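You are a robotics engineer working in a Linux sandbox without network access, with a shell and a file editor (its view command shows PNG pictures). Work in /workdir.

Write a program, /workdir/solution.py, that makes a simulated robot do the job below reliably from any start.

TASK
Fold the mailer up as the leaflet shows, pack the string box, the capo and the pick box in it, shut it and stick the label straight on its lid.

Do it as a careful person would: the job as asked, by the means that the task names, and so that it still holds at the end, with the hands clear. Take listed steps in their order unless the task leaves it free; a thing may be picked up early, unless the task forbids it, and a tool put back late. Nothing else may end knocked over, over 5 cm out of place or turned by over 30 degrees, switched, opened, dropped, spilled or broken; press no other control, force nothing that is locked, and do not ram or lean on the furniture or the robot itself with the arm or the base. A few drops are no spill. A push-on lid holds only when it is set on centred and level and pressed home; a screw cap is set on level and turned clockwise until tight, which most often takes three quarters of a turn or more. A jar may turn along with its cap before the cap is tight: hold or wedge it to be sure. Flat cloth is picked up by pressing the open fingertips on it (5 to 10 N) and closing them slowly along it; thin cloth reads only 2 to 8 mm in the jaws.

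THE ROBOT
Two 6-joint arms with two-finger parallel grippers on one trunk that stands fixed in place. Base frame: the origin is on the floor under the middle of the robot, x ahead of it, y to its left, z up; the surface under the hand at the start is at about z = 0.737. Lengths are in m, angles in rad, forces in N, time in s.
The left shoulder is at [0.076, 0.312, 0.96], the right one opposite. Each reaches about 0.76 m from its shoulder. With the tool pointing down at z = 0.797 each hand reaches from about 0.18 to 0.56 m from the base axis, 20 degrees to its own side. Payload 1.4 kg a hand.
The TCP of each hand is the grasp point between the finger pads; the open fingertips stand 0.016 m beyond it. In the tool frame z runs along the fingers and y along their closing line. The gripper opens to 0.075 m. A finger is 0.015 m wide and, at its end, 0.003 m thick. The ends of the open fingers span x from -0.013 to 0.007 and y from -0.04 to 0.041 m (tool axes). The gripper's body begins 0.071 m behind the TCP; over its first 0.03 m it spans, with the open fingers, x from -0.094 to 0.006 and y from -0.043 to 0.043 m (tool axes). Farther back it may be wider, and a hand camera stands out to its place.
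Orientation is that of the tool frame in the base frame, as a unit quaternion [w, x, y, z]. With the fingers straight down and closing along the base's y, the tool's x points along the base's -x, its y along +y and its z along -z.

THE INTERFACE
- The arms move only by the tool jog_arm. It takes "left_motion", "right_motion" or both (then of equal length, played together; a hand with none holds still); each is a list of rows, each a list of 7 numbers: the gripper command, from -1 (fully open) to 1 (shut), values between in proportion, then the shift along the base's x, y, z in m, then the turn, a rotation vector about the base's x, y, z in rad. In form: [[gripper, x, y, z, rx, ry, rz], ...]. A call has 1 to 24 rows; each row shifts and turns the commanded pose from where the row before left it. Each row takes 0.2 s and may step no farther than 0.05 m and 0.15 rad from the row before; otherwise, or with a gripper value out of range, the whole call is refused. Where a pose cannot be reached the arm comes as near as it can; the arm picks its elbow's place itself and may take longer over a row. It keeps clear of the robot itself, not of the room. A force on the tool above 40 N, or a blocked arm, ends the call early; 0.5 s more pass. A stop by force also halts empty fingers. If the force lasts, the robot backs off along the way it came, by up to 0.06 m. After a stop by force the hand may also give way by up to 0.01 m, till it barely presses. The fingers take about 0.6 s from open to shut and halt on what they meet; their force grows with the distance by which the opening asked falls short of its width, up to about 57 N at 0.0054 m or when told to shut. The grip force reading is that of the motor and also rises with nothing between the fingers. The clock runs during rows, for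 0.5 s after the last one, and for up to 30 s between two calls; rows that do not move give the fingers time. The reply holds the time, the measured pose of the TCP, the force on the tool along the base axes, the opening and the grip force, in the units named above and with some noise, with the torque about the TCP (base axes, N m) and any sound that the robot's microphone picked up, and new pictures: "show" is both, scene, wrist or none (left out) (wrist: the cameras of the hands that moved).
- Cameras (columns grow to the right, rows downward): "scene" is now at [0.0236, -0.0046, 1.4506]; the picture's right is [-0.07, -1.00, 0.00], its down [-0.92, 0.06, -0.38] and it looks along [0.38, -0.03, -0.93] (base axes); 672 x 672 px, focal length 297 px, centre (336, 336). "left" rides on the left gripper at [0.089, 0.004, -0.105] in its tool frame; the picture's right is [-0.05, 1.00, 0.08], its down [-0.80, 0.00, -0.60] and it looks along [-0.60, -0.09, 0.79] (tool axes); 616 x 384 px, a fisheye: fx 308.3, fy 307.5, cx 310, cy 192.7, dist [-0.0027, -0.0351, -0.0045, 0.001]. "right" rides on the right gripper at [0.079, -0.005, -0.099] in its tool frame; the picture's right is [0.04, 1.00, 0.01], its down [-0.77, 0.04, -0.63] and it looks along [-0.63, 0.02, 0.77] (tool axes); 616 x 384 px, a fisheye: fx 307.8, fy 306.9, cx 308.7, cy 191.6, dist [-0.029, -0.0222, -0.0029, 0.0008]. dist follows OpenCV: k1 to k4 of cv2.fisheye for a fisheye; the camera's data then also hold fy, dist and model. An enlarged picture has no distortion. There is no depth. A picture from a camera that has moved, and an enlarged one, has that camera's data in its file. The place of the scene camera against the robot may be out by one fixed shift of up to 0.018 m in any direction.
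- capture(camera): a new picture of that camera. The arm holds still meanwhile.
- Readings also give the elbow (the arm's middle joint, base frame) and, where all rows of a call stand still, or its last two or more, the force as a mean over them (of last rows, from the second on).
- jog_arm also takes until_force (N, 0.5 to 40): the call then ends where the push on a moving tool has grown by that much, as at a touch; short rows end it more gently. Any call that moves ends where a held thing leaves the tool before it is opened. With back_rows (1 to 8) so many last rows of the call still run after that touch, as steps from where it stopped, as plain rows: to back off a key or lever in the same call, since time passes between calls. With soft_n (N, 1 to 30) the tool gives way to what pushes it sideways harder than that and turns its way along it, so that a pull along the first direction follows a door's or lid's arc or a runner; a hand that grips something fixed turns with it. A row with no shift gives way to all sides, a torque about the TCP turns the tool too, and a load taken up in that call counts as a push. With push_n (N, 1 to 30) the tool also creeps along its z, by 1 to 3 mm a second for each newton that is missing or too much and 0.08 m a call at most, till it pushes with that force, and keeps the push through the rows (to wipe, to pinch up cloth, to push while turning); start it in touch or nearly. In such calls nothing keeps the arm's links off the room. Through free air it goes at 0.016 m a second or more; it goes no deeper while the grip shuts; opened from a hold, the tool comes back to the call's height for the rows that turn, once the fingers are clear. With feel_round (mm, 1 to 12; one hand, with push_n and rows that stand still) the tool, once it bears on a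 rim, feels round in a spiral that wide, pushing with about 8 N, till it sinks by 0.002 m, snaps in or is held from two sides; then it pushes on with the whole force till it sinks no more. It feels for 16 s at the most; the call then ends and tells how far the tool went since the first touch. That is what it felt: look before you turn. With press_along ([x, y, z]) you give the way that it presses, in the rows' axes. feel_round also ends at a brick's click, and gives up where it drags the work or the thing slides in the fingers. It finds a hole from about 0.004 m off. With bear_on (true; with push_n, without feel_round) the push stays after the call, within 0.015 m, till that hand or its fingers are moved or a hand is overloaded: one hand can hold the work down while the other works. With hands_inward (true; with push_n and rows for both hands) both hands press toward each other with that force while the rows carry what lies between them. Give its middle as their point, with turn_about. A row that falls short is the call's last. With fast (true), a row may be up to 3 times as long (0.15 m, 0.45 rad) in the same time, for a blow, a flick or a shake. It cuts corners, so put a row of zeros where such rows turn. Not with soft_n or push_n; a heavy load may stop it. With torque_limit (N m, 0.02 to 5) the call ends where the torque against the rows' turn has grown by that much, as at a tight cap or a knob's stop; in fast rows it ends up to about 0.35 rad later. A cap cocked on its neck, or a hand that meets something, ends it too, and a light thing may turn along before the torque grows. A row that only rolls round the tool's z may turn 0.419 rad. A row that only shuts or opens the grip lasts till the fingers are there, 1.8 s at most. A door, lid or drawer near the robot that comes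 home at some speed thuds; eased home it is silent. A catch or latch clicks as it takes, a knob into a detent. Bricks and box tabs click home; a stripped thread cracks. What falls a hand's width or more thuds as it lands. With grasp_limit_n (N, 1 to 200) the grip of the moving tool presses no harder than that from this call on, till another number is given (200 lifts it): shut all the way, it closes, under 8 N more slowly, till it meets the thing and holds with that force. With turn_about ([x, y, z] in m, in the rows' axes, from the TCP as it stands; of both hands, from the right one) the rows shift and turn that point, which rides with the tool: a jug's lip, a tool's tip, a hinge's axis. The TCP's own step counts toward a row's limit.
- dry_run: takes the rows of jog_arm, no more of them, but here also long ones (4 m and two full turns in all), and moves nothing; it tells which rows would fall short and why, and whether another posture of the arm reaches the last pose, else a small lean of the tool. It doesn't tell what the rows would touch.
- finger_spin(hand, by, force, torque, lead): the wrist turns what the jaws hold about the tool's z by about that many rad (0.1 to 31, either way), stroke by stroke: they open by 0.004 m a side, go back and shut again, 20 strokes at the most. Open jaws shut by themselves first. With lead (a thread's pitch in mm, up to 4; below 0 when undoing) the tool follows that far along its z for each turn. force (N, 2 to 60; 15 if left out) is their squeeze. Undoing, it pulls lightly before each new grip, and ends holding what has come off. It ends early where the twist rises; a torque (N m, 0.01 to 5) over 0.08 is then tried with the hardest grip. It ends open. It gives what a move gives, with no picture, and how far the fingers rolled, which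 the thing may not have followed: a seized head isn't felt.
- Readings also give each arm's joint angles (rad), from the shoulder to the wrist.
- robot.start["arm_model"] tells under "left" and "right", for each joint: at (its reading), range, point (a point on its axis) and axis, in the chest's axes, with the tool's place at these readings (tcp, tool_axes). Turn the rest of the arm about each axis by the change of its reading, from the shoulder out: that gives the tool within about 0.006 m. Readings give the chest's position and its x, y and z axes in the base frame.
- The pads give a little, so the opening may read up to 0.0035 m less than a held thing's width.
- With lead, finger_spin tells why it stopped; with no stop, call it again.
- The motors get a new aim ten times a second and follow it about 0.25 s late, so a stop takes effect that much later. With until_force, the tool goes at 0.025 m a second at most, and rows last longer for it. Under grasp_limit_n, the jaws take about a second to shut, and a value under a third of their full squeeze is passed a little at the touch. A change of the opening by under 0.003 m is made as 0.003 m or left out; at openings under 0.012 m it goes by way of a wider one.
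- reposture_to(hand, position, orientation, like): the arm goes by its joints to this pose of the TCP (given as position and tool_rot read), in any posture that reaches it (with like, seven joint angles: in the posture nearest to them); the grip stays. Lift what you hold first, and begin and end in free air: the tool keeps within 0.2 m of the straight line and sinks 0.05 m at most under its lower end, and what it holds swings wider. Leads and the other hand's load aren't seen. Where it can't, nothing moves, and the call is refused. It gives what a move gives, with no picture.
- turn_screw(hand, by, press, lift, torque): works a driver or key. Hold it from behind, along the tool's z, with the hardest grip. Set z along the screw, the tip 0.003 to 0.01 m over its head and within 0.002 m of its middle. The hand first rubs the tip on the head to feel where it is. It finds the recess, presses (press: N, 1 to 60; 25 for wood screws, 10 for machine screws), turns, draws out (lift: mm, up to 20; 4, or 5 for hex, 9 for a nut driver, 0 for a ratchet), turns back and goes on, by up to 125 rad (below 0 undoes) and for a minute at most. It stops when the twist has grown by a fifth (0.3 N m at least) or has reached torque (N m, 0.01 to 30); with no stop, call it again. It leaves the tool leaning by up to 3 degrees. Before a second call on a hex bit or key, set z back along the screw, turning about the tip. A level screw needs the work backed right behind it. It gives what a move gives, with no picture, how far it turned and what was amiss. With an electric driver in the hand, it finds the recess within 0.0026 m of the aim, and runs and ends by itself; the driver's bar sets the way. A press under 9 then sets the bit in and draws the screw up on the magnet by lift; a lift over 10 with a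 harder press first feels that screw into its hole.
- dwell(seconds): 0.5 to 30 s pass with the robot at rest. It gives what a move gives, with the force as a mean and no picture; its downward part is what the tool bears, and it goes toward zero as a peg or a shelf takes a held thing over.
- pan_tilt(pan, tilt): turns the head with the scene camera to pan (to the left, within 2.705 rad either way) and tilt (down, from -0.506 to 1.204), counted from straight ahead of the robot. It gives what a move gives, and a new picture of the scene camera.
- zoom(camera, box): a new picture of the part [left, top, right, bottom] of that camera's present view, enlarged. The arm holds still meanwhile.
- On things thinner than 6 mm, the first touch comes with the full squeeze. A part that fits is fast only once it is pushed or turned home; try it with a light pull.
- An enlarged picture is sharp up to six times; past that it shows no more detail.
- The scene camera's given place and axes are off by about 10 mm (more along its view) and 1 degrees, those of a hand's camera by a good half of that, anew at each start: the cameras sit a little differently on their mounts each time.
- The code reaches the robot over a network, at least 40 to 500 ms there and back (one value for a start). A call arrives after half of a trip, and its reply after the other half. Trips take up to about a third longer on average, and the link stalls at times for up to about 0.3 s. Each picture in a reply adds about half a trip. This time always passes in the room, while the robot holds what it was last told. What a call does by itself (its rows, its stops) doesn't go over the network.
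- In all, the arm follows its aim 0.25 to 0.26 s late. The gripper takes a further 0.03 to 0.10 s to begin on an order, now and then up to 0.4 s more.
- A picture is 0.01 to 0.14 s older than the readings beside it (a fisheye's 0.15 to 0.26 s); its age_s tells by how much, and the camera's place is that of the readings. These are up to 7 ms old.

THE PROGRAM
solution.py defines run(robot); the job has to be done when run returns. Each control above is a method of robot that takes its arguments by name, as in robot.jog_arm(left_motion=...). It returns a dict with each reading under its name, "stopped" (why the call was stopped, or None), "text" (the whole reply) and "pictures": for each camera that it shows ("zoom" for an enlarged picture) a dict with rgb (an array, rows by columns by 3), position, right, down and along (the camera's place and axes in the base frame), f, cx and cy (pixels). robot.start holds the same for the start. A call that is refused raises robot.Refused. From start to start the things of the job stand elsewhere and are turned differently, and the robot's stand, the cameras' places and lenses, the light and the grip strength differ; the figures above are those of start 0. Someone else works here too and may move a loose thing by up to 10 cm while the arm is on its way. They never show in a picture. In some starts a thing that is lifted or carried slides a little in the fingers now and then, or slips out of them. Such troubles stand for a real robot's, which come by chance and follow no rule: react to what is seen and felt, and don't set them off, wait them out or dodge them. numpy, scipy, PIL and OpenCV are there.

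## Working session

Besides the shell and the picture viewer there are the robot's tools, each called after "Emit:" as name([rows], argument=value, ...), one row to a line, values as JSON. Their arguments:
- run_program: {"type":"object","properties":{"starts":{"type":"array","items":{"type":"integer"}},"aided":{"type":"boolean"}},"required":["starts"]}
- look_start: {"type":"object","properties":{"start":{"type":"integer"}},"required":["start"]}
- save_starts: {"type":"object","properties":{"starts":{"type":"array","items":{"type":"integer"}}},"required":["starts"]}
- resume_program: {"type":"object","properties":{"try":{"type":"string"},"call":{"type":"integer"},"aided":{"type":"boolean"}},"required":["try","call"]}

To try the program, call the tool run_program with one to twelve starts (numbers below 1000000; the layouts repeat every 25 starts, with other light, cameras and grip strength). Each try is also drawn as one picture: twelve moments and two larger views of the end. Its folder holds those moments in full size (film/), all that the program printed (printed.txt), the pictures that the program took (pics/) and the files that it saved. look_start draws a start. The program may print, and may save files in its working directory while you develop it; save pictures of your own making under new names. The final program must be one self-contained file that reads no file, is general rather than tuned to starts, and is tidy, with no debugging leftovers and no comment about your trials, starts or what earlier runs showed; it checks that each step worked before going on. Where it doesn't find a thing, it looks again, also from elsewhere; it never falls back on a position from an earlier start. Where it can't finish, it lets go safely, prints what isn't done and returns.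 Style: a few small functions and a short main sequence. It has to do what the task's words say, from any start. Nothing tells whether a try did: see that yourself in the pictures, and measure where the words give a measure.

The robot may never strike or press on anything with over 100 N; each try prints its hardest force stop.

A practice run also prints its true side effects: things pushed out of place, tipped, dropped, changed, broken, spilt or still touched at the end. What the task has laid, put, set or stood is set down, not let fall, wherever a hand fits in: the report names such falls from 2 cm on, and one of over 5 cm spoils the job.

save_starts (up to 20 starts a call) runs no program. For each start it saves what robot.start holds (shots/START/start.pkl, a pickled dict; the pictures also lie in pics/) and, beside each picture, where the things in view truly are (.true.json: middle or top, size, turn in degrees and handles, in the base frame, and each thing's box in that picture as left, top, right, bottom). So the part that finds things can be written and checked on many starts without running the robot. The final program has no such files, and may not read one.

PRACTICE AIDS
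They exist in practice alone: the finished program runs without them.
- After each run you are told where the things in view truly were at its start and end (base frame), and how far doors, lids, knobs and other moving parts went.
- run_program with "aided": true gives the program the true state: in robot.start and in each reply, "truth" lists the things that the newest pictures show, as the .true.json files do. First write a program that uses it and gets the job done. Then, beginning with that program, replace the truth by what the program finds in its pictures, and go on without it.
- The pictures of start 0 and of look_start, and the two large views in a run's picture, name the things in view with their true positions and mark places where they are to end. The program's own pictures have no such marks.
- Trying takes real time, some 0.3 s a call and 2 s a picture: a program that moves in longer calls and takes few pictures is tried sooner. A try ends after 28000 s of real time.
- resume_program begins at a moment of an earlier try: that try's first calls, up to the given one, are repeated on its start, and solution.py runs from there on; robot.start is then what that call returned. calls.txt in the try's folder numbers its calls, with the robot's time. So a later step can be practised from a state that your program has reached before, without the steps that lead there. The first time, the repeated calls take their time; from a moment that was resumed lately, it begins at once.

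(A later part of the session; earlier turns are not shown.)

```bash
cd /workdir; sed -n 262,352p src/d_world.py; cat src/f_find.py
```

```text
        return np.r_[np.zeros(self.FOLDS.start), rad([degrees.get(name, 0) for name in CREASES])]

    def search_folds(self, view, choices):
        """Of the angles to choose from for each crease, take those that best fit a picture."""
        bends = A(list(product(*choices.values()))) - [self.angle(name) for name in choices]
        self.search(view, [self.bending(**dict(zip(choices, bend))) for bend in bends], 0.2 * np.abs(bends).sum(1))

    def find(self, view, *searches):
        """Find the mailer near its place and its raised panels near their angles. Each search holds angles to choose from as well."""
        self.nudge(view, self.SLIDES, (8, 4, 2, 1))
        for choices in searches:
            self.search_folds(view, choices)
        lying = [name for name, (R, t) in self.panels().items() if (PANEL_POINTS[name] @ R[2] + t[2]).max() < self.box()[1][2] + 0.007]
        loose = [name for name in CREASES if name not in lying + self.locked]
        bends = [self.bending(**{name: 1}) for name in loose] + [
            self.bending(**{a: 1, b: -1.4}) for a, b in (("back", "lid"), ("outerL", "topL"), ("outerR", "topR")) if a in loose]
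        self.nudge(view, [*bends, *self.SLIDES / 2], (5, 2, 1))
        self.reset(self.FOLDS, self.x[self.FOLDS], rad(1.5) * np.isin(CREASES, loose))
        self.loosen()
        return self.see(view, WIDE[3:], least=0.47)

    def see_fingertips(self, views):
        """Tie a hand's camera to its open fingertips, from those pictures that show them against the card."""
        view = views[-1]
        p, R = view.tools[view.name]
        tips = A([p + R @ [0.0065, s * (view.gap[view.name] / 2 + 0.002), 0] for s in (-1, 1)])

        def predict(x):
            mount = x[self.MOUNT[view.name]]
            view.p, view.R = view.told[0] + view.told[1] @ mount[:3], view.told[1] @ rot(mount[3:])
            return view.project(tips)
        found = []
        for uv in predict(self.x):
            window = uv + A([(du, dv) for du in (-22, 0, 22) for dv in (-22, 0, 22)])
            clear = [v for v in views if (self.card_along(self.aim(v).p, v.p + v.ray(window)) < np.inf).all()]
            found.append(np.median([find_fingertip(v.rgb, uv) for v in clear], axis=0) if clear else [np.nan] * 2)
        found = A(found)
        use = ~np.isnan(found)
        self.prior = self.x.copy(), self.P.copy()
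        self.update(lambda x: (predict(x) - found)[use], self.free(self.MOUNT[view.name]), lambda r: 2 / (1 + (r / 8) ** 2))
        return use.all()


def find_fingertip(rgb, uv):
    """The top of the dark finger near uv, seen against card."""
    u, v = np.round(uv).astype(int) - 22
    crop = rgb[v:v + 52, u:u + 44].astype(np.float32)
    red = cv2.resize(cv2.GaussianBlur(crop[..., 0] * 1.5 - crop[..., 2], (0, 0), 0.6), None, fx=4, fy=4, interpolation=cv2.INTER_CUBIC)
    dark = red < (np.percentile(red[-40:], 10) + np.median(red[:40])) / 2
    _, labels, stats, _ = cv2.connectedComponentsWithStats(dark.astype(np.uint8))
    rows, cols = np.nonzero(labels == 1 + stats[1:, cv2.CC_STAT_AREA].argmax())
    return A([u + (cols[rows < rows.min() + 5].mean() + 0.5) / 4 - 0.5, v + rows.min() / 4 - 0.5])


class View(Camera):
    """A picture together with the robot's readings at that moment."""

    def __init__(self, picture, name, readings, arms):
        super().__init__(picture)
        self.name, self.told, self.hands = name, (self.p, self.R), None
        self.q = {h: A(readings[h + "_joint angles"])[JOINTS] for h in HANDS}
        self.gap = {h: readings[h + "_finger_gap"] for h in HANDS}
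        self.tools = {h: read_pose(readings, h) for h in HANDS}
        self.bend = arms[name].sag(self.q[name]) if name in HANDS else None

    @cached_property
    def cues(self):
        return brownness(self.rgb), flutes(self.rgb)

    @cached_property
    def clues(self):
        """How much each pixel, at half the picture's size, speaks for or against a face of card, a crease and a cut edge."""
        brown, light = self.cues[0], np.log(cv2.GaussianBlur(self.rgb.astype(np.float32), (0, 0), 0.8) + 20)
        card = np.percentile(brown[::4, ::4], 40) + 0.15 if self.name == "scene" else np.percentile(brown[::4, ::4], 75) - 0.17
        fine = cv2.GaussianBlur(np.abs(light - cv2.GaussianBlur(light, (0, 0), 2)).sum(2), (0, 0), 1.8) + 1e-3
        fine = np.log(fine / np.median(fine))
        clues = np.stack([np.clip((brown - card) * 6, -0.5, 0.5), np.clip(fine - 0.5, -0.5, 0.7), np.clip(fine - 1.4, -1, 1.6)], -1)
        return cv2.resize(clues, None, fx=0.5, fy=0.5, interpolation=cv2.INTER_AREA)

    def edge_strength(self, uv, n, cut):
        """How much the picture looks like the card's edge at these pixels: dark flutes for a cut face, else a step from brown."""
        brown, dark = self.cues
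        return np.where(cut, 2 * sample(dark, uv), sample(brown, uv - n) - sample(brown, uv + n))


def read_pose(readings, hand):
    R = Rotation.from_quat(np.roll(readings[hand + "_tool_rot"], -1)).as_matrix()
    return A(readings[hand + "_position"]) + R @ TIP, R

# ---------------------------------------------------------------- finding things

TABLE = 0.74        # the table's height, to within 0.015 m
LABEL_HEIGHT = 0.0744
# The things to pack: size, and weights of log red, green and blue whose least sum marks the colour.
ITEMS = {"string box": ((0.086, 0.043, 0.020), [(1, -1, 0), (0.6, 0, -0.6)]),
         "pick box": ((0.055, 0.038, 0.020), [(-1, 1, 0), (0, 1, -1)]),
         "capo": ((0.070, 0.040, 0.022), [(-1, 0, 1), (0, -1, 1)])}
NAME_FIELD = A([0.885, 0.455])      # the share of their length and width that the white field on top takes up


def rectangle(length, width, n=8):
    """Points along a rectangle's sides and their outward normals."""
    s = (np.arange(n) + 0.5) / n - 0.5
    rows = A([(length * (a / 2 + b * t), width * (b / 2 + a * t), 0, a, b, 0) for a, b in ((1, 0), (0, 1), (-1, 0), (0, -1)) for t in s])
    return rows[:, :3], rows[:, 3:]


def search_outline(view, image, outline, near, within, yaws, step=0.005):
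    """Score, place and yaw where a level outline, within (x, y) of a point, best matches steps down in an image."""
    grid = np.stack(np.meshgrid(np.arange(-0.1, 1.2, step), np.arange(-0.9, 1.1, step), near[2:], indexing="ij"), -1)[:, :, 0]
    uv = view.project(grid)
    slope = np.stack(np.gradient(cv2.GaussianBlur(sample(image, uv), (0, 0), 1.2)), -1) * view.sees(uv)[..., None]
    slope = (slope / (np.linalg.norm(slope, axis=-1, keepdims=True) + 0.03)).astype(np.float32)
    allowed = (np.abs(grid - near)[..., :2] < within).all(-1)
    n, found = int(np.linalg.norm(outline[0], axis=1).max() / step) + 1, []
    for yaw in yaws:
        points, normals = (a @ rot(UP * yaw).T[:, :2] for a in outline)
        kernel = np.zeros((2 * n + 1, 2 * n + 1, 2), np.float32)
        np.add.at(kernel, tuple((np.round(points / step).astype(int) + n).T), -normals / len(points))
        score = sum(cv2.filter2D(slope[..., k], -1, kernel[..., k]) for k in (0, 1)) * allowed
        found.append((score.max(), grid.reshape(-1, 3)[score.argmax()], yaw))
    return max(found, key=lambda f: f[0])


def find_rectangles(view, image, size, centre, far):
    """The level rectangles of about this size, around centre and at its height, that are bright in an image; the plainest first."""
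    step = max(far / 400, size[1] / 100)
    grid = centre + np.stack(np.meshgrid(*[np.arange(-far, far, step)] * 2, 0), -1)[:, :, 0]
    uv, found = view.project(grid), []
    plan = np.where(view.sees(uv), sample(image, uv), image.min())
    for level in np.arange(np.percentile(image, 20), plan.max(), 0.03):
        for outline in cv2.findContours((plan > level).astype(np.uint8), cv2.RETR_LIST, cv2.CHAIN_APPROX_SIMPLE)[0]:
            if not 0.7 < -cv2.contourArea(outline, True) * step ** 2 / np.prod(size) < 1.5:
                continue
            corner = outline.min((0, 1)) - 1
            solid = cv2.fillPoly(np.zeros(np.ptp(outline, (0, 1))[::-1] + 3, np.uint8), [outline - corner], 1)
            solid = np.argwhere(cv2.morphologyEx(solid, cv2.MORPH_OPEN, disc(size[1] / 4 / step)).T) + corner
            (x, y), (a, b), yaw = cv2.minAreaRect(solid if len(solid) else corner[None])
            sides = A([max(a, b), min(a, b), 0]) * step
            if np.abs(sides[:2] / size - 1).max() < 0.17 and len(solid) > 0.9 * (a + 0.5) * (b + 0.5):
                found.append(Block(grid[0, 0] + [x * step, y * step, 0], rot(UP * rad((yaw + 90 * (a >= b)) % 180 - 90)), sides / 2))
    groups = {tuple(k for k, b in enumerate(found) if np.linalg.norm(b.middle - a.middle) < size[1] / 2) for a in found}
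    return [found[group[len(group) // 2]] for group in sorted(groups, key=len, reverse=True) if len(group) > 2]


def find_label(view, centre, far):
    return next(iter(find_rectangles(view, whiteness(view.rgb), (0.09, 0.06), centre + UP * LABEL_HEIGHT, far)), None)


def find_item(name, view, centre, far):
    """Find a box by the white field on its top and the colour of its rim."""
    (*size, height), weights = ITEMS[name]
    colour, found = (np.log(view.rgb + 8.0) @ A(weights).T).min(2), [(0, None)]
    fields = find_rectangles(view, whiteness(view.rgb), size * NAME_FIELD, centre + UP * (height + 0.004), far)
    for (middle, axes, half), side in product(fields, (1, -1)):
        half = A([*half[:2] / NAME_FIELD, height / 2])
        middle = middle + axes @ (half * [0, 0.3 * side, -1])
        rim, out = (a @ axes.T for a in rectangle(*2 * half[:2] - 0.004))
        rim += middle - np.outer(np.sign(((view.p - middle - rim) * out).sum(1)), UP * half[2])
        tints = sample(colour, view.project(rim))
        if np.percentile(tints, 75) > 0.2:
            found.append((tints.mean(), Block(middle, axes, half)))
    return max(found, key=lambda f: f[0])[1]


def locate(rig, name, near):
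    """Find a thing with the head's camera: first near a place, then all over the table, with the arms here and there."""
    find, table = find_label if name == "label" else partial(find_item, name), rig.at(0, 0) * UP
    spots = sorted(([0.52, y, 0] for y in (0.65, 0.35, 0.05, -0.25, -0.55)), key=lambda spot: abs(spot[1] - near[1]))
    for swing, count in ((0.9, 2), (-0.4, 5), (0.9, 5), (0.3, 5)):
        rig.park(swing)
        for centre in A([near * LEVEL] + spots[:count]) + table:
            found = find(rig.close_view(centre, 0.25), centre, 0.27)
            if found:
                return found
    raise Trouble(f"the {name} is not to be seen")


def find_border(view, image, length, near, within, yaws):
    """The space beyond the line across the table, near a point, at which an image steps up."""
    line = np.outer(np.linspace(-0.5, 0.5, 41), [0, length, 0])
    _, middle, yaw = search_outline(view, image, (line, 0 * line + [-1, 0, 0]), near, within, yaws)
    return Block(middle + rot(UP * yaw) @ [0.5, 0, 0], rot(UP * yaw), A([0.5, length, 0.3]))


def note_label(rig, label):
    rig.obstacles["label"] = label
    rig.obstacles["feeder"] = Block(label.middle + label.axes @ [0.038, 0, -0.037], label.axes, A([0.06, 0.061, 0.037]))
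    free = max(0.24, (label.middle - TRUNK_CORNER) @ label.axes[:, 1])
    rig.obstacles["room"] = Block(label.middle - label.axes @ [0, free + 0.5, 0], label.axes, A([1, 0.5, 0.23]))


def survey(rig):
    """Find what stands on the table, and its front edge."""
    things, middle = rig.obstacles, rig.at(0, 0)
    note_label(rig, locate(rig, "label", middle + [0.09, -0.31, 0]))
    near = middle + [0.05, 0.33, 0]
    for name in ITEMS:
        things[name] = locate(rig, name, near)
        near = things[name].middle * LEVEL + middle * UP
    view, row = rig.close_view(near, 0.25), things["pick box"].middle - things["string box"].middle
    trays = [tray for tray in find_rectangles(view, brownness(view.rgb), (0.28, 0.17), near + UP * 0.005, 0.25) if tray.distance(near) < 0.02]
    tray = trays[0] if trays else Block(near, frame(UP, x=row), A([0.15, 0.095, 0]))
    things["tray"] = tray._replace(half=tray.half + UP * 0.005)
    view, ahead = rig.close_view(middle + [0.1, 0, 0], 0.5), things["label"].axes[:, 0]
    yaws = np.arcsin(ahead[1]) + rad(np.arange(-6, 7, 1.5))
    rig.table = find_border(view, -brownness(view.rgb), 0.8, middle - [0.17, 0, 0], (0.11, 0.01), yaws)
    things["leaflet"] = find_border(view, whiteness(view.rgb), 0.36, rig.table.middle, (0.04, 0.08), yaws)


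def find_blank(rig):
    """Lay the cut pattern on the blank in the head's pictures."""
    world, cut = rig.world, ~EDGE_CREASE & ~EDGE_SLIT & (EDGE_PANEL > 0)
    outline = EDGE_POINT[cut], np.cross(EDGE_WAY[cut], UP)
    rig.park(0.3)
    for swing in (0.9, 0.9, 0.3):
        view = rig.turn_head(0, 1.15)
        _, middle, yaw = search_outline(view, brownness(view.rgb), outline, A([0.47, 0, TABLE]), (0.28, 0.45), rad(np.arange(-270, 90, 3)))
        world.reset(world.BOX, [*middle, 0, 0, yaw], [0.03, 0.03, 0.012, 0, 0, 0.06])
        rig.obstacles.setdefault("room", Block(A([0, min(middle[1], 0) - 0.97, TABLE]), np.eye(3), A([1, 0.5, 0.3])))
        rig.park(swing)
        if world.see(rig.close_view(rig.at(0, 60), 0.29), WIDE):
            return
    raise Trouble("the flat mailer is not to be seen")


def calibrate(rig, hand):
    """Show the blank to a hand's camera from many sides, to learn where that hand truly is."""
    world, arm, poses = rig.world, rig.arms[hand], []
    for (u, v), (tilt, R) in product(((-50, 0), (50, 0), (0, 60), (0, 130)), LEANS):
        sight = R @ [-0.089, 0, 0.121]
        if tilt < 50 and sight[2] < -0.09:
            poses.append(Pose(rig.at(u, v) + sight * 0.09 / sight[2], R, OPEN))
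    cost, balls = rig.rate(hand, [(0, [pose]) for pose in poses], world.card())
    poses = [pose for pose, c, room in zip(poses, cost, rig.room(balls) - RADII) if c < 0.5 and room.min() > 0.05]
    joints = A([arm.inverse(pose.p, pose.R) for pose in poses]) * [1.5, 1, 1, 1, 1.5, 0.7]
    visited, views = [np.linalg.norm(joints - joints.mean(0), axis=1).argmin()], []
    while len(views) < 8 and len(visited) < 14:
        rig.travel({hand: poses[visited[-1]], OTHER[hand]: rig.parked(OTHER[hand])})
        view = rig.view(hand)
        if world.see(view, WIDE, world.search_turn(view)):
            views.append(view)
        apart = np.linalg.norm(joints[:, None] - joints[visited], axis=2)
        visited.append((apart.min(1) - 0.25 * apart[:, -1]).argmax())
    return len(views) > 5 and world.see_fingertips(views)


def get_bearings(rig):
    """Find everything and learn the errors of the arms and cameras, over again if the blank does not stay where it was."""
    for _ in range(3):
        rig.world = World(rig.arms)
        find_blank(rig)
        survey(rig)
        if all(calibrate(rig, hand) for hand in HANDS):
            rig.park()
            if rig.world.see(rig.close_view(rig.at(0, 60), 0.29)):
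                rig.world.reset(slice(None), rig.world.x, 0)
                return survey(rig)
    raise Trouble("the cameras do not agree on where the blank lies")


def look(rig, *searches):
    """Find the mailer again with the head's camera. Each search holds, for some creases, the angles to choose from."""
    world, folds = rig.world, rig.world.x[rig.world.FOLDS].copy()
    for far in (120, 280, 120, 0):
        if world.find(rig.close_view(rig.at(0, 50, 30), 0.275), *searches):
            return
        world.x[world.FOLDS] = folds
        rig.park(1.2)
        slides = product(*[range(-far, far + 1, 20)] * 2, range(-120, 121, 40))
        world.search(rig.close_view(rig.at(0, 50, 30), 0.25 + far / 1000), A(list(slides)) @ world.SLIDES)
    raise Trouble("the mailer is not to be made out")
```

```bash
cd /workdir; cat src/g_hold.py src/h_walls.py
```

```text
# ---------------------------------------------------------------- holding and moving the mailer

END = {LEFT: "L", RIGHT: "R"}
PLACES = A(list(product(np.arange(0.33, 0.52, 0.02), np.arange(-0.26, 0.27, 0.02), rad(np.arange(-130, -49, 8)))))
# Places (x, y, yaw) where the arms best reach the work.
FOR_WALLS, FOR_SIDES, FOR_LID = A([0.455, -0.02, -1.34]), A([0.435, 0, -1.54]), A([0.4, 0, -1.57])


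class Hinge(NamedTuple):
    """Places and tool axes about a point of a crease (mm, degrees; at 0 its panel lies along flat)."""
    point: np.ndarray
    axis: np.ndarray
    flat: np.ndarray

    def along(self, angle):
        return rot(self.axis * rad(angle)) @ self.flat

    def at(self, radius, angle, ahead=0.0):
        return self.point + (self.along(angle) * radius + self.along(angle + 90) * ahead) / 1000

    def next(self, radius, angle):
        """The crease at the far edge of this one's panel."""
        return self._replace(point=self.at(radius, angle))

    def tool(self, angle, lean, camera):
        """The hand stands out at this angle, closes across the crease, leans along it and has its camera that way."""
        return frame(-self.along(angle) - self.axis * np.tan(rad(lean)), x=self.axis * camera)

    def pushing(self, length, angle, R, gap, overlap=0, force=0.0):
        """The pose in which one finger's pad, reaching that far over the panel's far edge, holds it at this angle."""
        z, y = R[:, 2], R[:, 1] * np.sign(np.cross(R[:, 1], R[:, 2]) @ self.axis)
        inward = z / np.linalg.norm(np.cross(z, self.axis)) if z @ self.along(angle + 90) < 0 else -self.along(angle)
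        return Pose(self.at(length, angle, -CARD / 2) + inward * overlap / 1000 + y * gap / 2, R, gap, force * self.along(angle + 90))

    def turned(self, pose, angle):
        R = rot(self.axis * rad(angle))
        return pose.carried(R, self.point - R @ self.point)


def crease(rig, name, place):
    """A panel's crease as it lies now, at this u or v of the pattern."""
    parent, (u, v), (a, b), _ = PANELS[name]
    R, t = rig.world.panels()[parent]
    return Hinge(t + R @ A([place if a else u, v if a else place, CARD / 2]) / 1000, R @ [a, b, 0], R @ [-b, a, 0])


def tilted(rig, toward, tilt, camera):
    """Tool axes for a hand that leans by tilt toward a way (u, v), with its camera toward a way (u, v)."""
    return frame(-rig.way(*toward) * np.sin(rad(tilt)) - UP * np.cos(rad(tilt)), x=rig.way(*camera))


def pressing(p, R, force):
    """Touch first and only then bear down, so that nothing slides."""
    return [Pose(p + 0.018 * UP, R), Pose(p - 0.003 * UP, R), Pose(p, R, 0.0, -force * UP)]


def pin_options(rig, spots, force, height=CARD):
    """Ways for a hand to hold the mailer down at one of these spots (dislike, u, v)."""
    return [(dislike + (tilt / 35) ** 2, Way(hold=pressing(p, R, force)))
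            for dislike, u, v in spots for p in [rig.at(u, v, height)] for tilt, R in LEANS]


def wall_grip_options(rig, hand, force):
    """Ways to grip a finished side wall and press it down, with a twist that keeps the mailer's far end on the table too."""
    s, options = SIDE[hand], []
    for place, lean, camera in product((-24, -10), (12, 20, 26), (s, -s)):
        outer = crease(rig, "outer" + END[hand], place)
        grip = Pose(outer.at(18, 90, 3.3), outer.tool(90, s * lean, camera))
        borne = Pose(grip.p, rot(rig.way(0, -s) * force * 0.005) @ grip.R, 0.0, -force * UP)
        options.append((abs(lean - 20) / 8 + (place + 24) / 20 + (camera != s), Way(hold=[grip.back(0.06, gap=0.04), grip.moved(gap=0.04), grip, borne])))
    return options


def take_hold(rig, ways):
    """Follow ways whose last two poses are the touch and the press."""
    rig.exits.update({h: way[-2::-1] for h, way in ways.items()})
    rig.move({h: way[:-2] for h, way in ways.items()}, step=0.02, grasp_limit_n=200)
    rig.settle(*ways, within=0.002)
    rig.move({h: way[-2:-1] for h, way in ways.items()}, step=0.008, wait=2)
    rig.move({h: way[-1:] for h, way in ways.items()}, step=0.01)


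def draw_back(rig, hand):
    """Ease off and take a hand out of whatever it is in."""
    rig.trim[hand] = np.zeros(3)
    pose = Pose(*rig.pose(hand), min(rig.gap(hand) + 0.015, OPEN))
    options = [(dislike, [pose.back(far).moved(UP * high)])
               for dislike, far, high in ((30, 0, 0.005), (0, 0.06, 0.01), (2, 0.03, 0.04), (4, 0, 0.06), (15, 0.025, 0.005))]
    with suppress(Trouble):
        rig.move({hand: [pose] + options[rig.rate(hand, options, rig.world.card())[0].argmin()][1]}, step=0.012)


def let_go(rig):
    for _ in range(3):
        exits, rig.exits = rig.exits, {}
        with suppress(Trouble):
            if exits:
                rig.move({h: way[:1] for h, way in exits.items()}, step=0.015)
                rig.trim.update({h: np.zeros(3) for h in exits})
                rig.move(exits, step=0.015)
            return rig.park()
        for hand in HANDS:
            draw_back(rig, hand)
    raise Trouble("the arms do not get clear")


def crowding(rig, places):
    """For each of these places, the cost of the mailer coming near other things or the robot, or its floor near the table's edge."""
    now = rig.world.place()
    middles = places * LEVEL + rig.at(0, 0) * UP
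    edges = (rig.world.edges()[0][::3] - rig.at(0, 0)) @ rot(UP * (now - places)) + middles[:, None]
    room = np.minimum(rig.room(edges), edges[..., 0] - 0.12).min(1)
    return short(room, 0.025, 0.008) + short(-rig.table.distance(middles), 0.09, 0.02)


def next_stop(rig, goal):
    """A place on the way to a goal that takes only a small turn and shift."""
    now = rig.world.place()
    turn = (goal[2] - now[2] + np.pi) % (2 * np.pi) - np.pi
    hops = np.ceil(np.hypot(turn / 0.55, np.linalg.norm((goal - now) * LEVEL) / 0.1))
    if hops < 2:
        return A([*goal[:2], now[2] + turn])
    stops = now + A([(x, y, turn / hops) for x, y in product(np.arange(-0.07, 0.075, 0.01), repeat=2)])
    cost = sum(crowding(rig, places) for places in (stops, (stops + now) / 2, stops + UP * turn / hops / 4))
    return stops[(cost + np.linalg.norm((stops - goal) * LEVEL, axis=1) / 0.03).argmin()]


def slide_options(rig, hand, motions):
    """Ways for a hand to press on a level panel on its own side and take that along. The fingers creep on card, so they go farther."""
    panels, middles = rig.world.panels(), A([turn @ rig.at(0, 0) + shift for turn, shift in motions])
    spots = [("lid", 55, 152), ("lid", 55, 200)] if rig.world.angle("lid") > 80 else [
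        ("floor", 55, 0), ("outer", 125, 0), ("front", 70, -88), ("back", 70, 88), ("lid", 40, 150)]
    for (name, u, v), end in product(spots, HANDS):
        R, t = panels.get(name + END[end]) or panels[name]
        spot = t + R @ flat([(SIDE[end] * u, v)])[0] + UP * CARD / 2000
        track = A([turn @ spot + shift for turn, shift in motions])
        track += 0.5 * (track - track[2]) - 0.25 * (middles - middles[2])
        aside, drag = -SIDE[hand] * (motions[2][0] @ (spot - rig.at(0, 0)))[1], 4 * unit(track[-1] - spot + 1e-9) - 10 * UP
        for tilt, R in LEANS[::2] if abs(R[2, 2]) > 0.99 and aside > 0 else []:
            yield 5 - aside / 0.04 + (tilt / 25) ** 2, Way(
                hold=pressing(track[0], R, 10), draw=[Pose(p, R, 0.0, drag) for p in track[1:]], leave=pressing(track[-1], R, 0)[1::-1])


def move_mailer(rig, goal):
    """Take the mailer over the table: by a finished side wall if it is open and has one, else under both hands."""
    world = rig.world
    motions = [motion(world.place(), place) for place in np.linspace(world.place(), goal, 5)]
    if world.angle("outerL") > 80 > world.angle("lid"):
        plans = [{h: ([(dislike, Way(hold=way, draw=[way[-1].carried(*m) for m in motions[1:]], leave=way.carried(*motions[-1])[-2::-1]))
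                       for dislike, way in wall_grip_options(rig, h, 0.5)], [-UP])} for h in HANDS if world.angle("outer" + END[h]) > 80]
        ways = rig.best(min(plans, key=lambda plan: rig.weigh(plan)[0]))
    else:
        ways = rig.best({h: (list(slide_options(rig, h, motions)), world.card()) for h in HANDS})
    rig.travel({h: way[0] for h, way in ways.items()})
    check_mailer(rig)
    take_hold(rig, {h: way.hold for h, way in ways.items()})
    rig.exits = {}
    rig.move({h: way.draw for h, way in ways.items()}, step=0.008, turn=0.08)
    rig.settle(*ways, within=0.004, most=0.025)
    world.x[world.PLACE], rig.exits = goal, {h: way.leave for h, way in ways.items()}
    let_go(rig)
    look(rig)


def make_room(rig, plans, wish):
    """The hands' ways for a step, after moving the mailer if they reach it much better elsewhere."""
    world, planned = rig.world, rig.world.place()

    def weigh(place, least=np.inf):
        R, t = motion(planned, place)
        return rig.weigh({h: ([(dislike, way.carried(R, t)) for dislike, way in options], card @ R.T + t)
                          for h, (options, card) in plans.items()}, least=least)
    for bother in (9, 25, 60):
        (least, ways), goal = weigh(world.place()), None
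        if least < bother:
            return ways
        dislikes = place_dislikes(rig, wish) + bother
        order = dislikes.copy()
        for _ in range(40):
            k = order.argmin()
            if order[k] >= least:
                break
            cost = dislikes[k] + weigh(PLACES[k], least - dislikes[k])[0]
            least, goal = (cost, PLACES[k]) if cost < least else (least, goal)
            order += 6 * np.exp(-(((PLACES - PLACES[k]) / [0.03, 0.045, 0.2]) ** 2).sum(1))
            order[k] = np.inf
        if goal is None:
            break
        shift_mailer(rig, goal)
    ways = weigh(world.place())[1]
    if not ways:
        raise Trouble("there is no room for the arms to do it")
    return ways


def place_dislikes(rig, wish):
    dislikes = crowding(rig, PLACES) + (((PLACES - wish) / [0.035, 0.1, 0.22]) ** 2).sum(1)
    return dislikes - dislikes.min()


def shift_mailer(rig, goal):
    for _ in range(12):
        stop = next_stop(rig, goal)
        move_mailer(rig, stop)
        if np.allclose(stop[:2], goal[:2]):
            return
    raise Trouble("the mailer does not turn")


def is_near(seen, thing):
    return seen and np.linalg.norm(seen.middle - thing.middle) < 0.012 and abs(seen.axes[:, 0] @ thing.axes[:, 1]) < 0.15


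def make_sure(rig, seen, place):
    """Go on only if a thing is still seen in its place, or was found there again after the arms had hidden it."""
    if not seen and not any(np.linalg.norm(place - doubt) < 0.006 for doubt in rig.doubts):
        rig.doubts.append(place)
        raise Doubt("it is not seen where it was")


def check_mailer(rig):
    """Look past the arms whether the mailer is still in its place."""
    world, before = rig.world, rig.world.x
    world.nudge(rig.close_view(rig.at(0, 50, 30), 0.27), world.SLIDES, (16, 8, 4, 2))
    moved, world.x = np.abs(world.x - before)[world.PLACE], before
    make_sure(rig, (moved < [0.007, 0.007, 0.05]).all(), rig.at(0, 0))


def set_to(rig, wish, hand, work, hold):
    """Bring a hand to the beginning of its work and let the other one hold the mailer. Both plans are (options, card to avoid)."""
    world, other = rig.world, OTHER[hand]
    ways = make_room(rig, {hand: (list(work[0]), work[1]), other: hold}, wish)
    planned = world.place()
    rig.travel({h: way[0] for h, way in ways.items()})
    check_mailer(rig)
    take_hold(rig, {other: ways[other].carried(*motion(planned, world.place()))})
    world.loosen(0.003, 1)
    world.see(rig.view(hand))
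    return ways[hand].carried(*motion(planned, world.place()))


def persist(rig, what, step, is_done, tries=4):
    """Take a step until it is seen to be done. Both are told how often it has been taken before."""
    rig.doubts, failures = [], 0
    while failures < tries and len(rig.doubts) < 12:
        try:
            step(failures)
        except Trouble as trouble:
            print(f"{what}: {trouble}")
            failures -= isinstance(trouble, Doubt)
            for hand in set(HANDS) - set(rig.exits):
                draw_back(rig, hand)
        let_go(rig)
        if is_done(max(failures, 0)):
            return
        failures += 1
    raise Trouble(f"{what} does not work")
# ---------------------------------------------------------------- front and back walls

FORE = {"front": -1, "back": 1}
FINGER_EDGES = np.concatenate([np.linspace(b[k], b[k + 4], 12) for b in hand_blocks(0)[:2] for k in range(12)])


def prise_way(hinge, radius, angle, lean, camera, grip):
    """One finger's pad presses on a flat panel's cut edge and takes it up by friction."""
    R = hinge.tool(84, lean, camera)
    finger = R[:, 1] * np.sign(R[:, 1] @ hinge.flat) * 0.025 - UP * 0.006 * abs(np.sin(rad(lean)))

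    def pose(r, a, height, inward=0.0, lift=0.0):
        return Pose(hinge.at(radius + r, a) + UP * (height - CARD / 2) / 1000 - finger, R, 0.05,
                    lift * hinge.along(a + 90) - inward * hinge.along(a))
    return [pose(7, 0, 22), pose(4, 0, 4), pose(4, 0, -4), pose(4, 0, -2, 0, -3.5), pose(-1, 0, -2, grip, -3.5), pose(-1, 0, 7, grip, 1)] + [
        pose(-1, angle * s, 0, grip, 1) for s in (0.3, 0.5, 0.75, 1)]


def prise(rig, hand, way):
    """Take a flat panel up by its edge; a finger that slips over the edge shoots inward and tries again."""
    inward = unit(way[4].force * LEVEL)
    for _ in range(4):
        rig.move({hand: way[:2]}, step=0.012)
        rig.settle(hand, within=0.0012)
        rig.push(hand, way[2:4], step=0.004)
        rig.push(hand, way[4:5], step=0.004, wait=2)
        before = (rig.pose(hand)[0] - way[5].p) @ inward
        rig.push(hand, way[5:6], step=0.004)
        if (rig.pose(hand)[0] - way[5].p) @ inward < min(0.009, before + 0.004):
            rig.push(hand, way[6:], step=0.01, wait=7)
            rig.trim[hand] *= 0
            return
        rig.push(hand, [way[0].moved(inward * 0.02)], step=0.012)
    raise Trouble("a flap does not come up from the table")


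def pinch(rig, hand, way, step=0.012):
    rig.move({hand: way}, step=step, wait=4, grasp_limit_n=200)
    if rig.gap(hand) < 0.001:
        raise Trouble("the fingers close on nothing")


def sweeping(hinge, radius, angle, R, depth, out, force=0.0):
    """The pose in which shut fingers push a panel round its crease, reaching behind it by depth past the edge that faces out."""
    hull = FINGER_EDGES @ R.T * 1000
    behind = hull[hull @ out < depth] @ hinge.along(angle + 90)
    return Pose(hinge.at(radius, angle, -behind.max()), R, 0.0, force * hinge.along(angle + 90))


def tip_options(rig, wall):
    """Ways to prise a left ear up, take it by its faces, tip its wall up with it and press it flat again."""
    name, f = wall[0] + "earL", FORE[wall]
    hinge, edge, ear = crease(rig, wall, 0), crease(rig, name, 82 * f), crease(rig, name, 87 * f)
    for slant, lean, camera, lift in product((-8, 0, 8), (-24, -12, 0, 12, 24), (1, -1), (44, 54)):
        R, up = ear.tool(56, lean, camera), prise_way(edge, 57.2, 56, slant, camera, 3.5)
        under = [ear.pushing(r, 0, R, 0.07).moved(UP * h) for r, h in ((70, 0.03), (63, 0.004), (45, 0.004))]
        grip = Pose(ear.at(25, 56), R)
        top = hinge.turned(grip, lift)
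        down = [Pose(rig.at(-u, f * v, w), up[0].R) for u, v, w in ((128, 58, 70), (132, 64, 30), (138, 69, 4))]
        lying = rig.world.angle(name) < 12
        yield (slant / 5) ** 2 + abs(lean) / 20 + (54 - lift) / 5, Way(
            prise=up * lying, off=[up[-1].eased(rig.way(-1, 0, 1) * 0.015)] * lying + under[:1], pinch=under[1:] + [grip],
            lift=[hinge.turned(grip, lift / 2), top], leave=[top.back(0.045, gap=0.04), down[0]], flatten=down[1:] + [down[2].moved(force=-2 * UP)])


def tip_wall(rig, wall):
    world, ear = rig.world, wall[0] + "earL"
    spots = [(abs(u - 10) / 30 + (50 - v) / 20, u, FORE[wall] * v) for u in (-10, 20, 50, 80) for v in (30, 48)]
    way = set_to(rig, FOR_WALLS, LEFT, (tip_options(rig, wall), world.card([ear, wall, "outerL"])),
                 (pin_options(rig, spots, 12), world.card(**{wall: 54})))
    if way.prise:
        prise(rig, LEFT, way.prise)
    rig.push(LEFT, way.off, step=0.015)
    pinch(rig, LEFT, way.pinch, 0.01)
    rig.move({LEFT: way.lift}, step=0.008, turn=0.08, wait=14)
    rig.move({LEFT: [way.lift[-1].moved(gap=0.04)]}, wait=1)
    rig.move({LEFT: way.leave}, step=0.025)
    rig.move({LEFT: way.flatten}, step=0.012, wait=5)
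    rig.move({LEFT: way.flatten[::-1]}, step=0.015)
    world.expect(**{wall: 18, ear: 9})


def front_options(rig):
    """Ways to push the front wall up and over with one open finger."""
    angles = np.linspace(rig.world.angle("front"), 158, 11)
    for u, lean, camera, first in product((26, 45), (-30, -15, 0, 15, 30), (1, -1), (62, 72)):
        wall = crease(rig, "front", -u)
        push = [wall.pushing(55, a, wall.tool(np.interp(a, (20, 110), (first, 90)), lean, camera), 0.035, 12, 4.5 * (a > angles[0])) for a in angles]
        near = [push[0].moved(rig.way(0, -1) * 0.012 + UP * h) for h in (0.045, 0)]
        yield (lean / 25) ** 2 + (first - 62 + u - 26) / 10, Way(near=near, push=push)


def fold_front(rig):
    world = rig.world
    spots = [(abs(u - 10) / 30 + abs(v - 10) / 20, u, v) for u in (-10, 15, 40) for v in (10, 25)]
    way = set_to(rig, FOR_WALLS, LEFT, (front_options(rig), world.card(["front", "fearL", "fearR"])),
                 (pin_options(rig, spots, 18), world.card(front=145)))
    rig.move({LEFT: way.near}, step=0.015)
    rig.track(LEFT, way.push)
    rig.call("dwell", seconds=4)
    rig.trim[LEFT] *= 0
    upright = min(way.push, key=lambda pose: abs(rig.local(pose.p)[1] + 48))
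    back = [pose.eased() for pose in way.push[::-1] if rig.local(pose.p)[1] >= rig.local(upright.p)[1]]
    rig.push(LEFT, back + [upright.eased(UP * 0.04)], step=0.015)
    world.expect(front=85)


def lid_raise_options(rig):
    """Ways to take the lid, and the back wall with it, up by a finger behind its wing."""
    start, table = rig.world.angle("back"), rig.at(0, 0, 3)[2]
    for near, far, tilt, first in product((-0.6, -0.35, -0.1), (-0.1, 0.1), (60, 70), (54, 64)):
        push = []
        for angle in (start - 3, *np.linspace(start + 10, 106, 6)):
            toward, lean, u, radius, force = (np.interp(angle, (start, 45, 70, 100), values) for values in (
                (near, near / 2, far, far), (first, 80, 75, tilt), (113, 110, 103, 96), (130, 130, 125, 120), (0, 2, 2, 2)))
            pose = sweeping(crease(rig, "back", -u), radius, angle, tilted(rig, (-1, toward), lean, (0, -1)), 133 - u, rig.way(-1, 0), force)
            push.append(pose.moved(UP * max(0, table - pose.p[2])))
        yield (64 - first) / 5 - 2 * near - 4 * far, Way(
            near=[push[0].moved(rig.way(-1, 0, 0.8) * 0.06), push[0].moved(rig.way(-1, 0, 0.2) * 0.03), push[0]], push=push[1:],
            leave=[push[-2].eased(), push[-4].eased(), push[-4].eased(rig.way(-1, 0) * 0.055)])


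def raise_lid(rig):
    world = rig.world
    spots = [(u / 60 + abs(v - 10) / 20, u, v) for u in (20, 55, 85, 130) for v in (10, -15)]
    way = set_to(rig, FOR_WALLS, LEFT, (lid_raise_options(rig), world.card(["back", "lid", "tuck", "wingL", "bearL"])),
                 (pin_options(rig, spots, 14), world.card(back=106)))
    rig.move({LEFT: way.near}, step=0.015)
    rig.move({LEFT: way.push}, step=0.015, wait=18)
    rig.move({LEFT: way.leave}, step=0.025)
    world.expect(back=55)


def lid_over_options(rig):
    """Ways to lay the standing lid over the floor, by a finger that slides from behind its tuck flap toward the wall."""
    start, out = rig.world.angle("back"), rig.way(-1, 0)
    for toward, first, camera in product((-0.25, -0.05, 0.15), (55, 68, 80), (0, 1, 3)):
        push = [sweeping(crease(rig, "back", -u), radius, angle, tilted(rig, (-1, toward), tilt, (-roll * camera, -1)), 27, out, force)
                for angle, radius, u, tilt, roll, force in (
                    (start - 5, 190, 56, first, 0, 0), ((start + 80) / 2, 190, 56, first, 0, 1), (88, 190, 56, first, 0, 1),
                    (100, 190, 56, first, 0, 1), (113, 188, 56, first, 0, 1.2), (128, 175, 55, 50, 0.1, 1.3),
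                    (139, 135, 45, 35, 0.3, 1.7), (149, 95, 35, 25, 0.7, 2.4), (158, 68, 30, 20, 1, 3.5))]
        yield 1.6 - camera / 3 - 4 * toward, Way(near=[push[0].moved(out * 0.05), push[0]], push=push[1:],
                                                 leave=[pose.eased() for pose in push[-2:0:-1]] + [push[1].eased(out * 0.05)])


def lay_lid_over(rig):
    world = rig.world
    spots = [(abs(u - 186) / 15 + abs(v) / 20, u, v) for u in (175, 186, 200) for v in (0, -25)]
    way = set_to(rig, FOR_WALLS, LEFT, (lid_over_options(rig), world.card(["back", "lid", "tuck", "wingL", "wingR", "bearL", "bearR"])),
                 (pin_options(rig, spots, 24), world.card(back=145)))
    rig.move({LEFT: way.near}, step=0.015)
    rig.move({LEFT: way.push}, step=0.02, wait=20)
    rig.move({LEFT: way.leave}, step=0.025)
    world.expect(back=85)


def raise_wall(rig, wall):
    """Card springs back, so a wall is folded nearly flat over the floor to stay upright."""
    def step(_):
        if rig.world.angle(wall) < 10:
            tip_wall(rig, wall)
        elif wall == "front":
            fold_front(rig)
        elif rig.world.angle(wall) < 40:
            raise_lid(rig)
        else:
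            lay_lid_over(rig)

    def stands(tries):
        look(rig, {wall: np.arange(0, 106, 1.5)}, {wall[0] + "earL": range(0, 50, 4)})
        return rig.world.angle(wall) > 81 - 1.5 * tries
    persist(rig, f"raising the {wall} wall", step, stands, 8)
```

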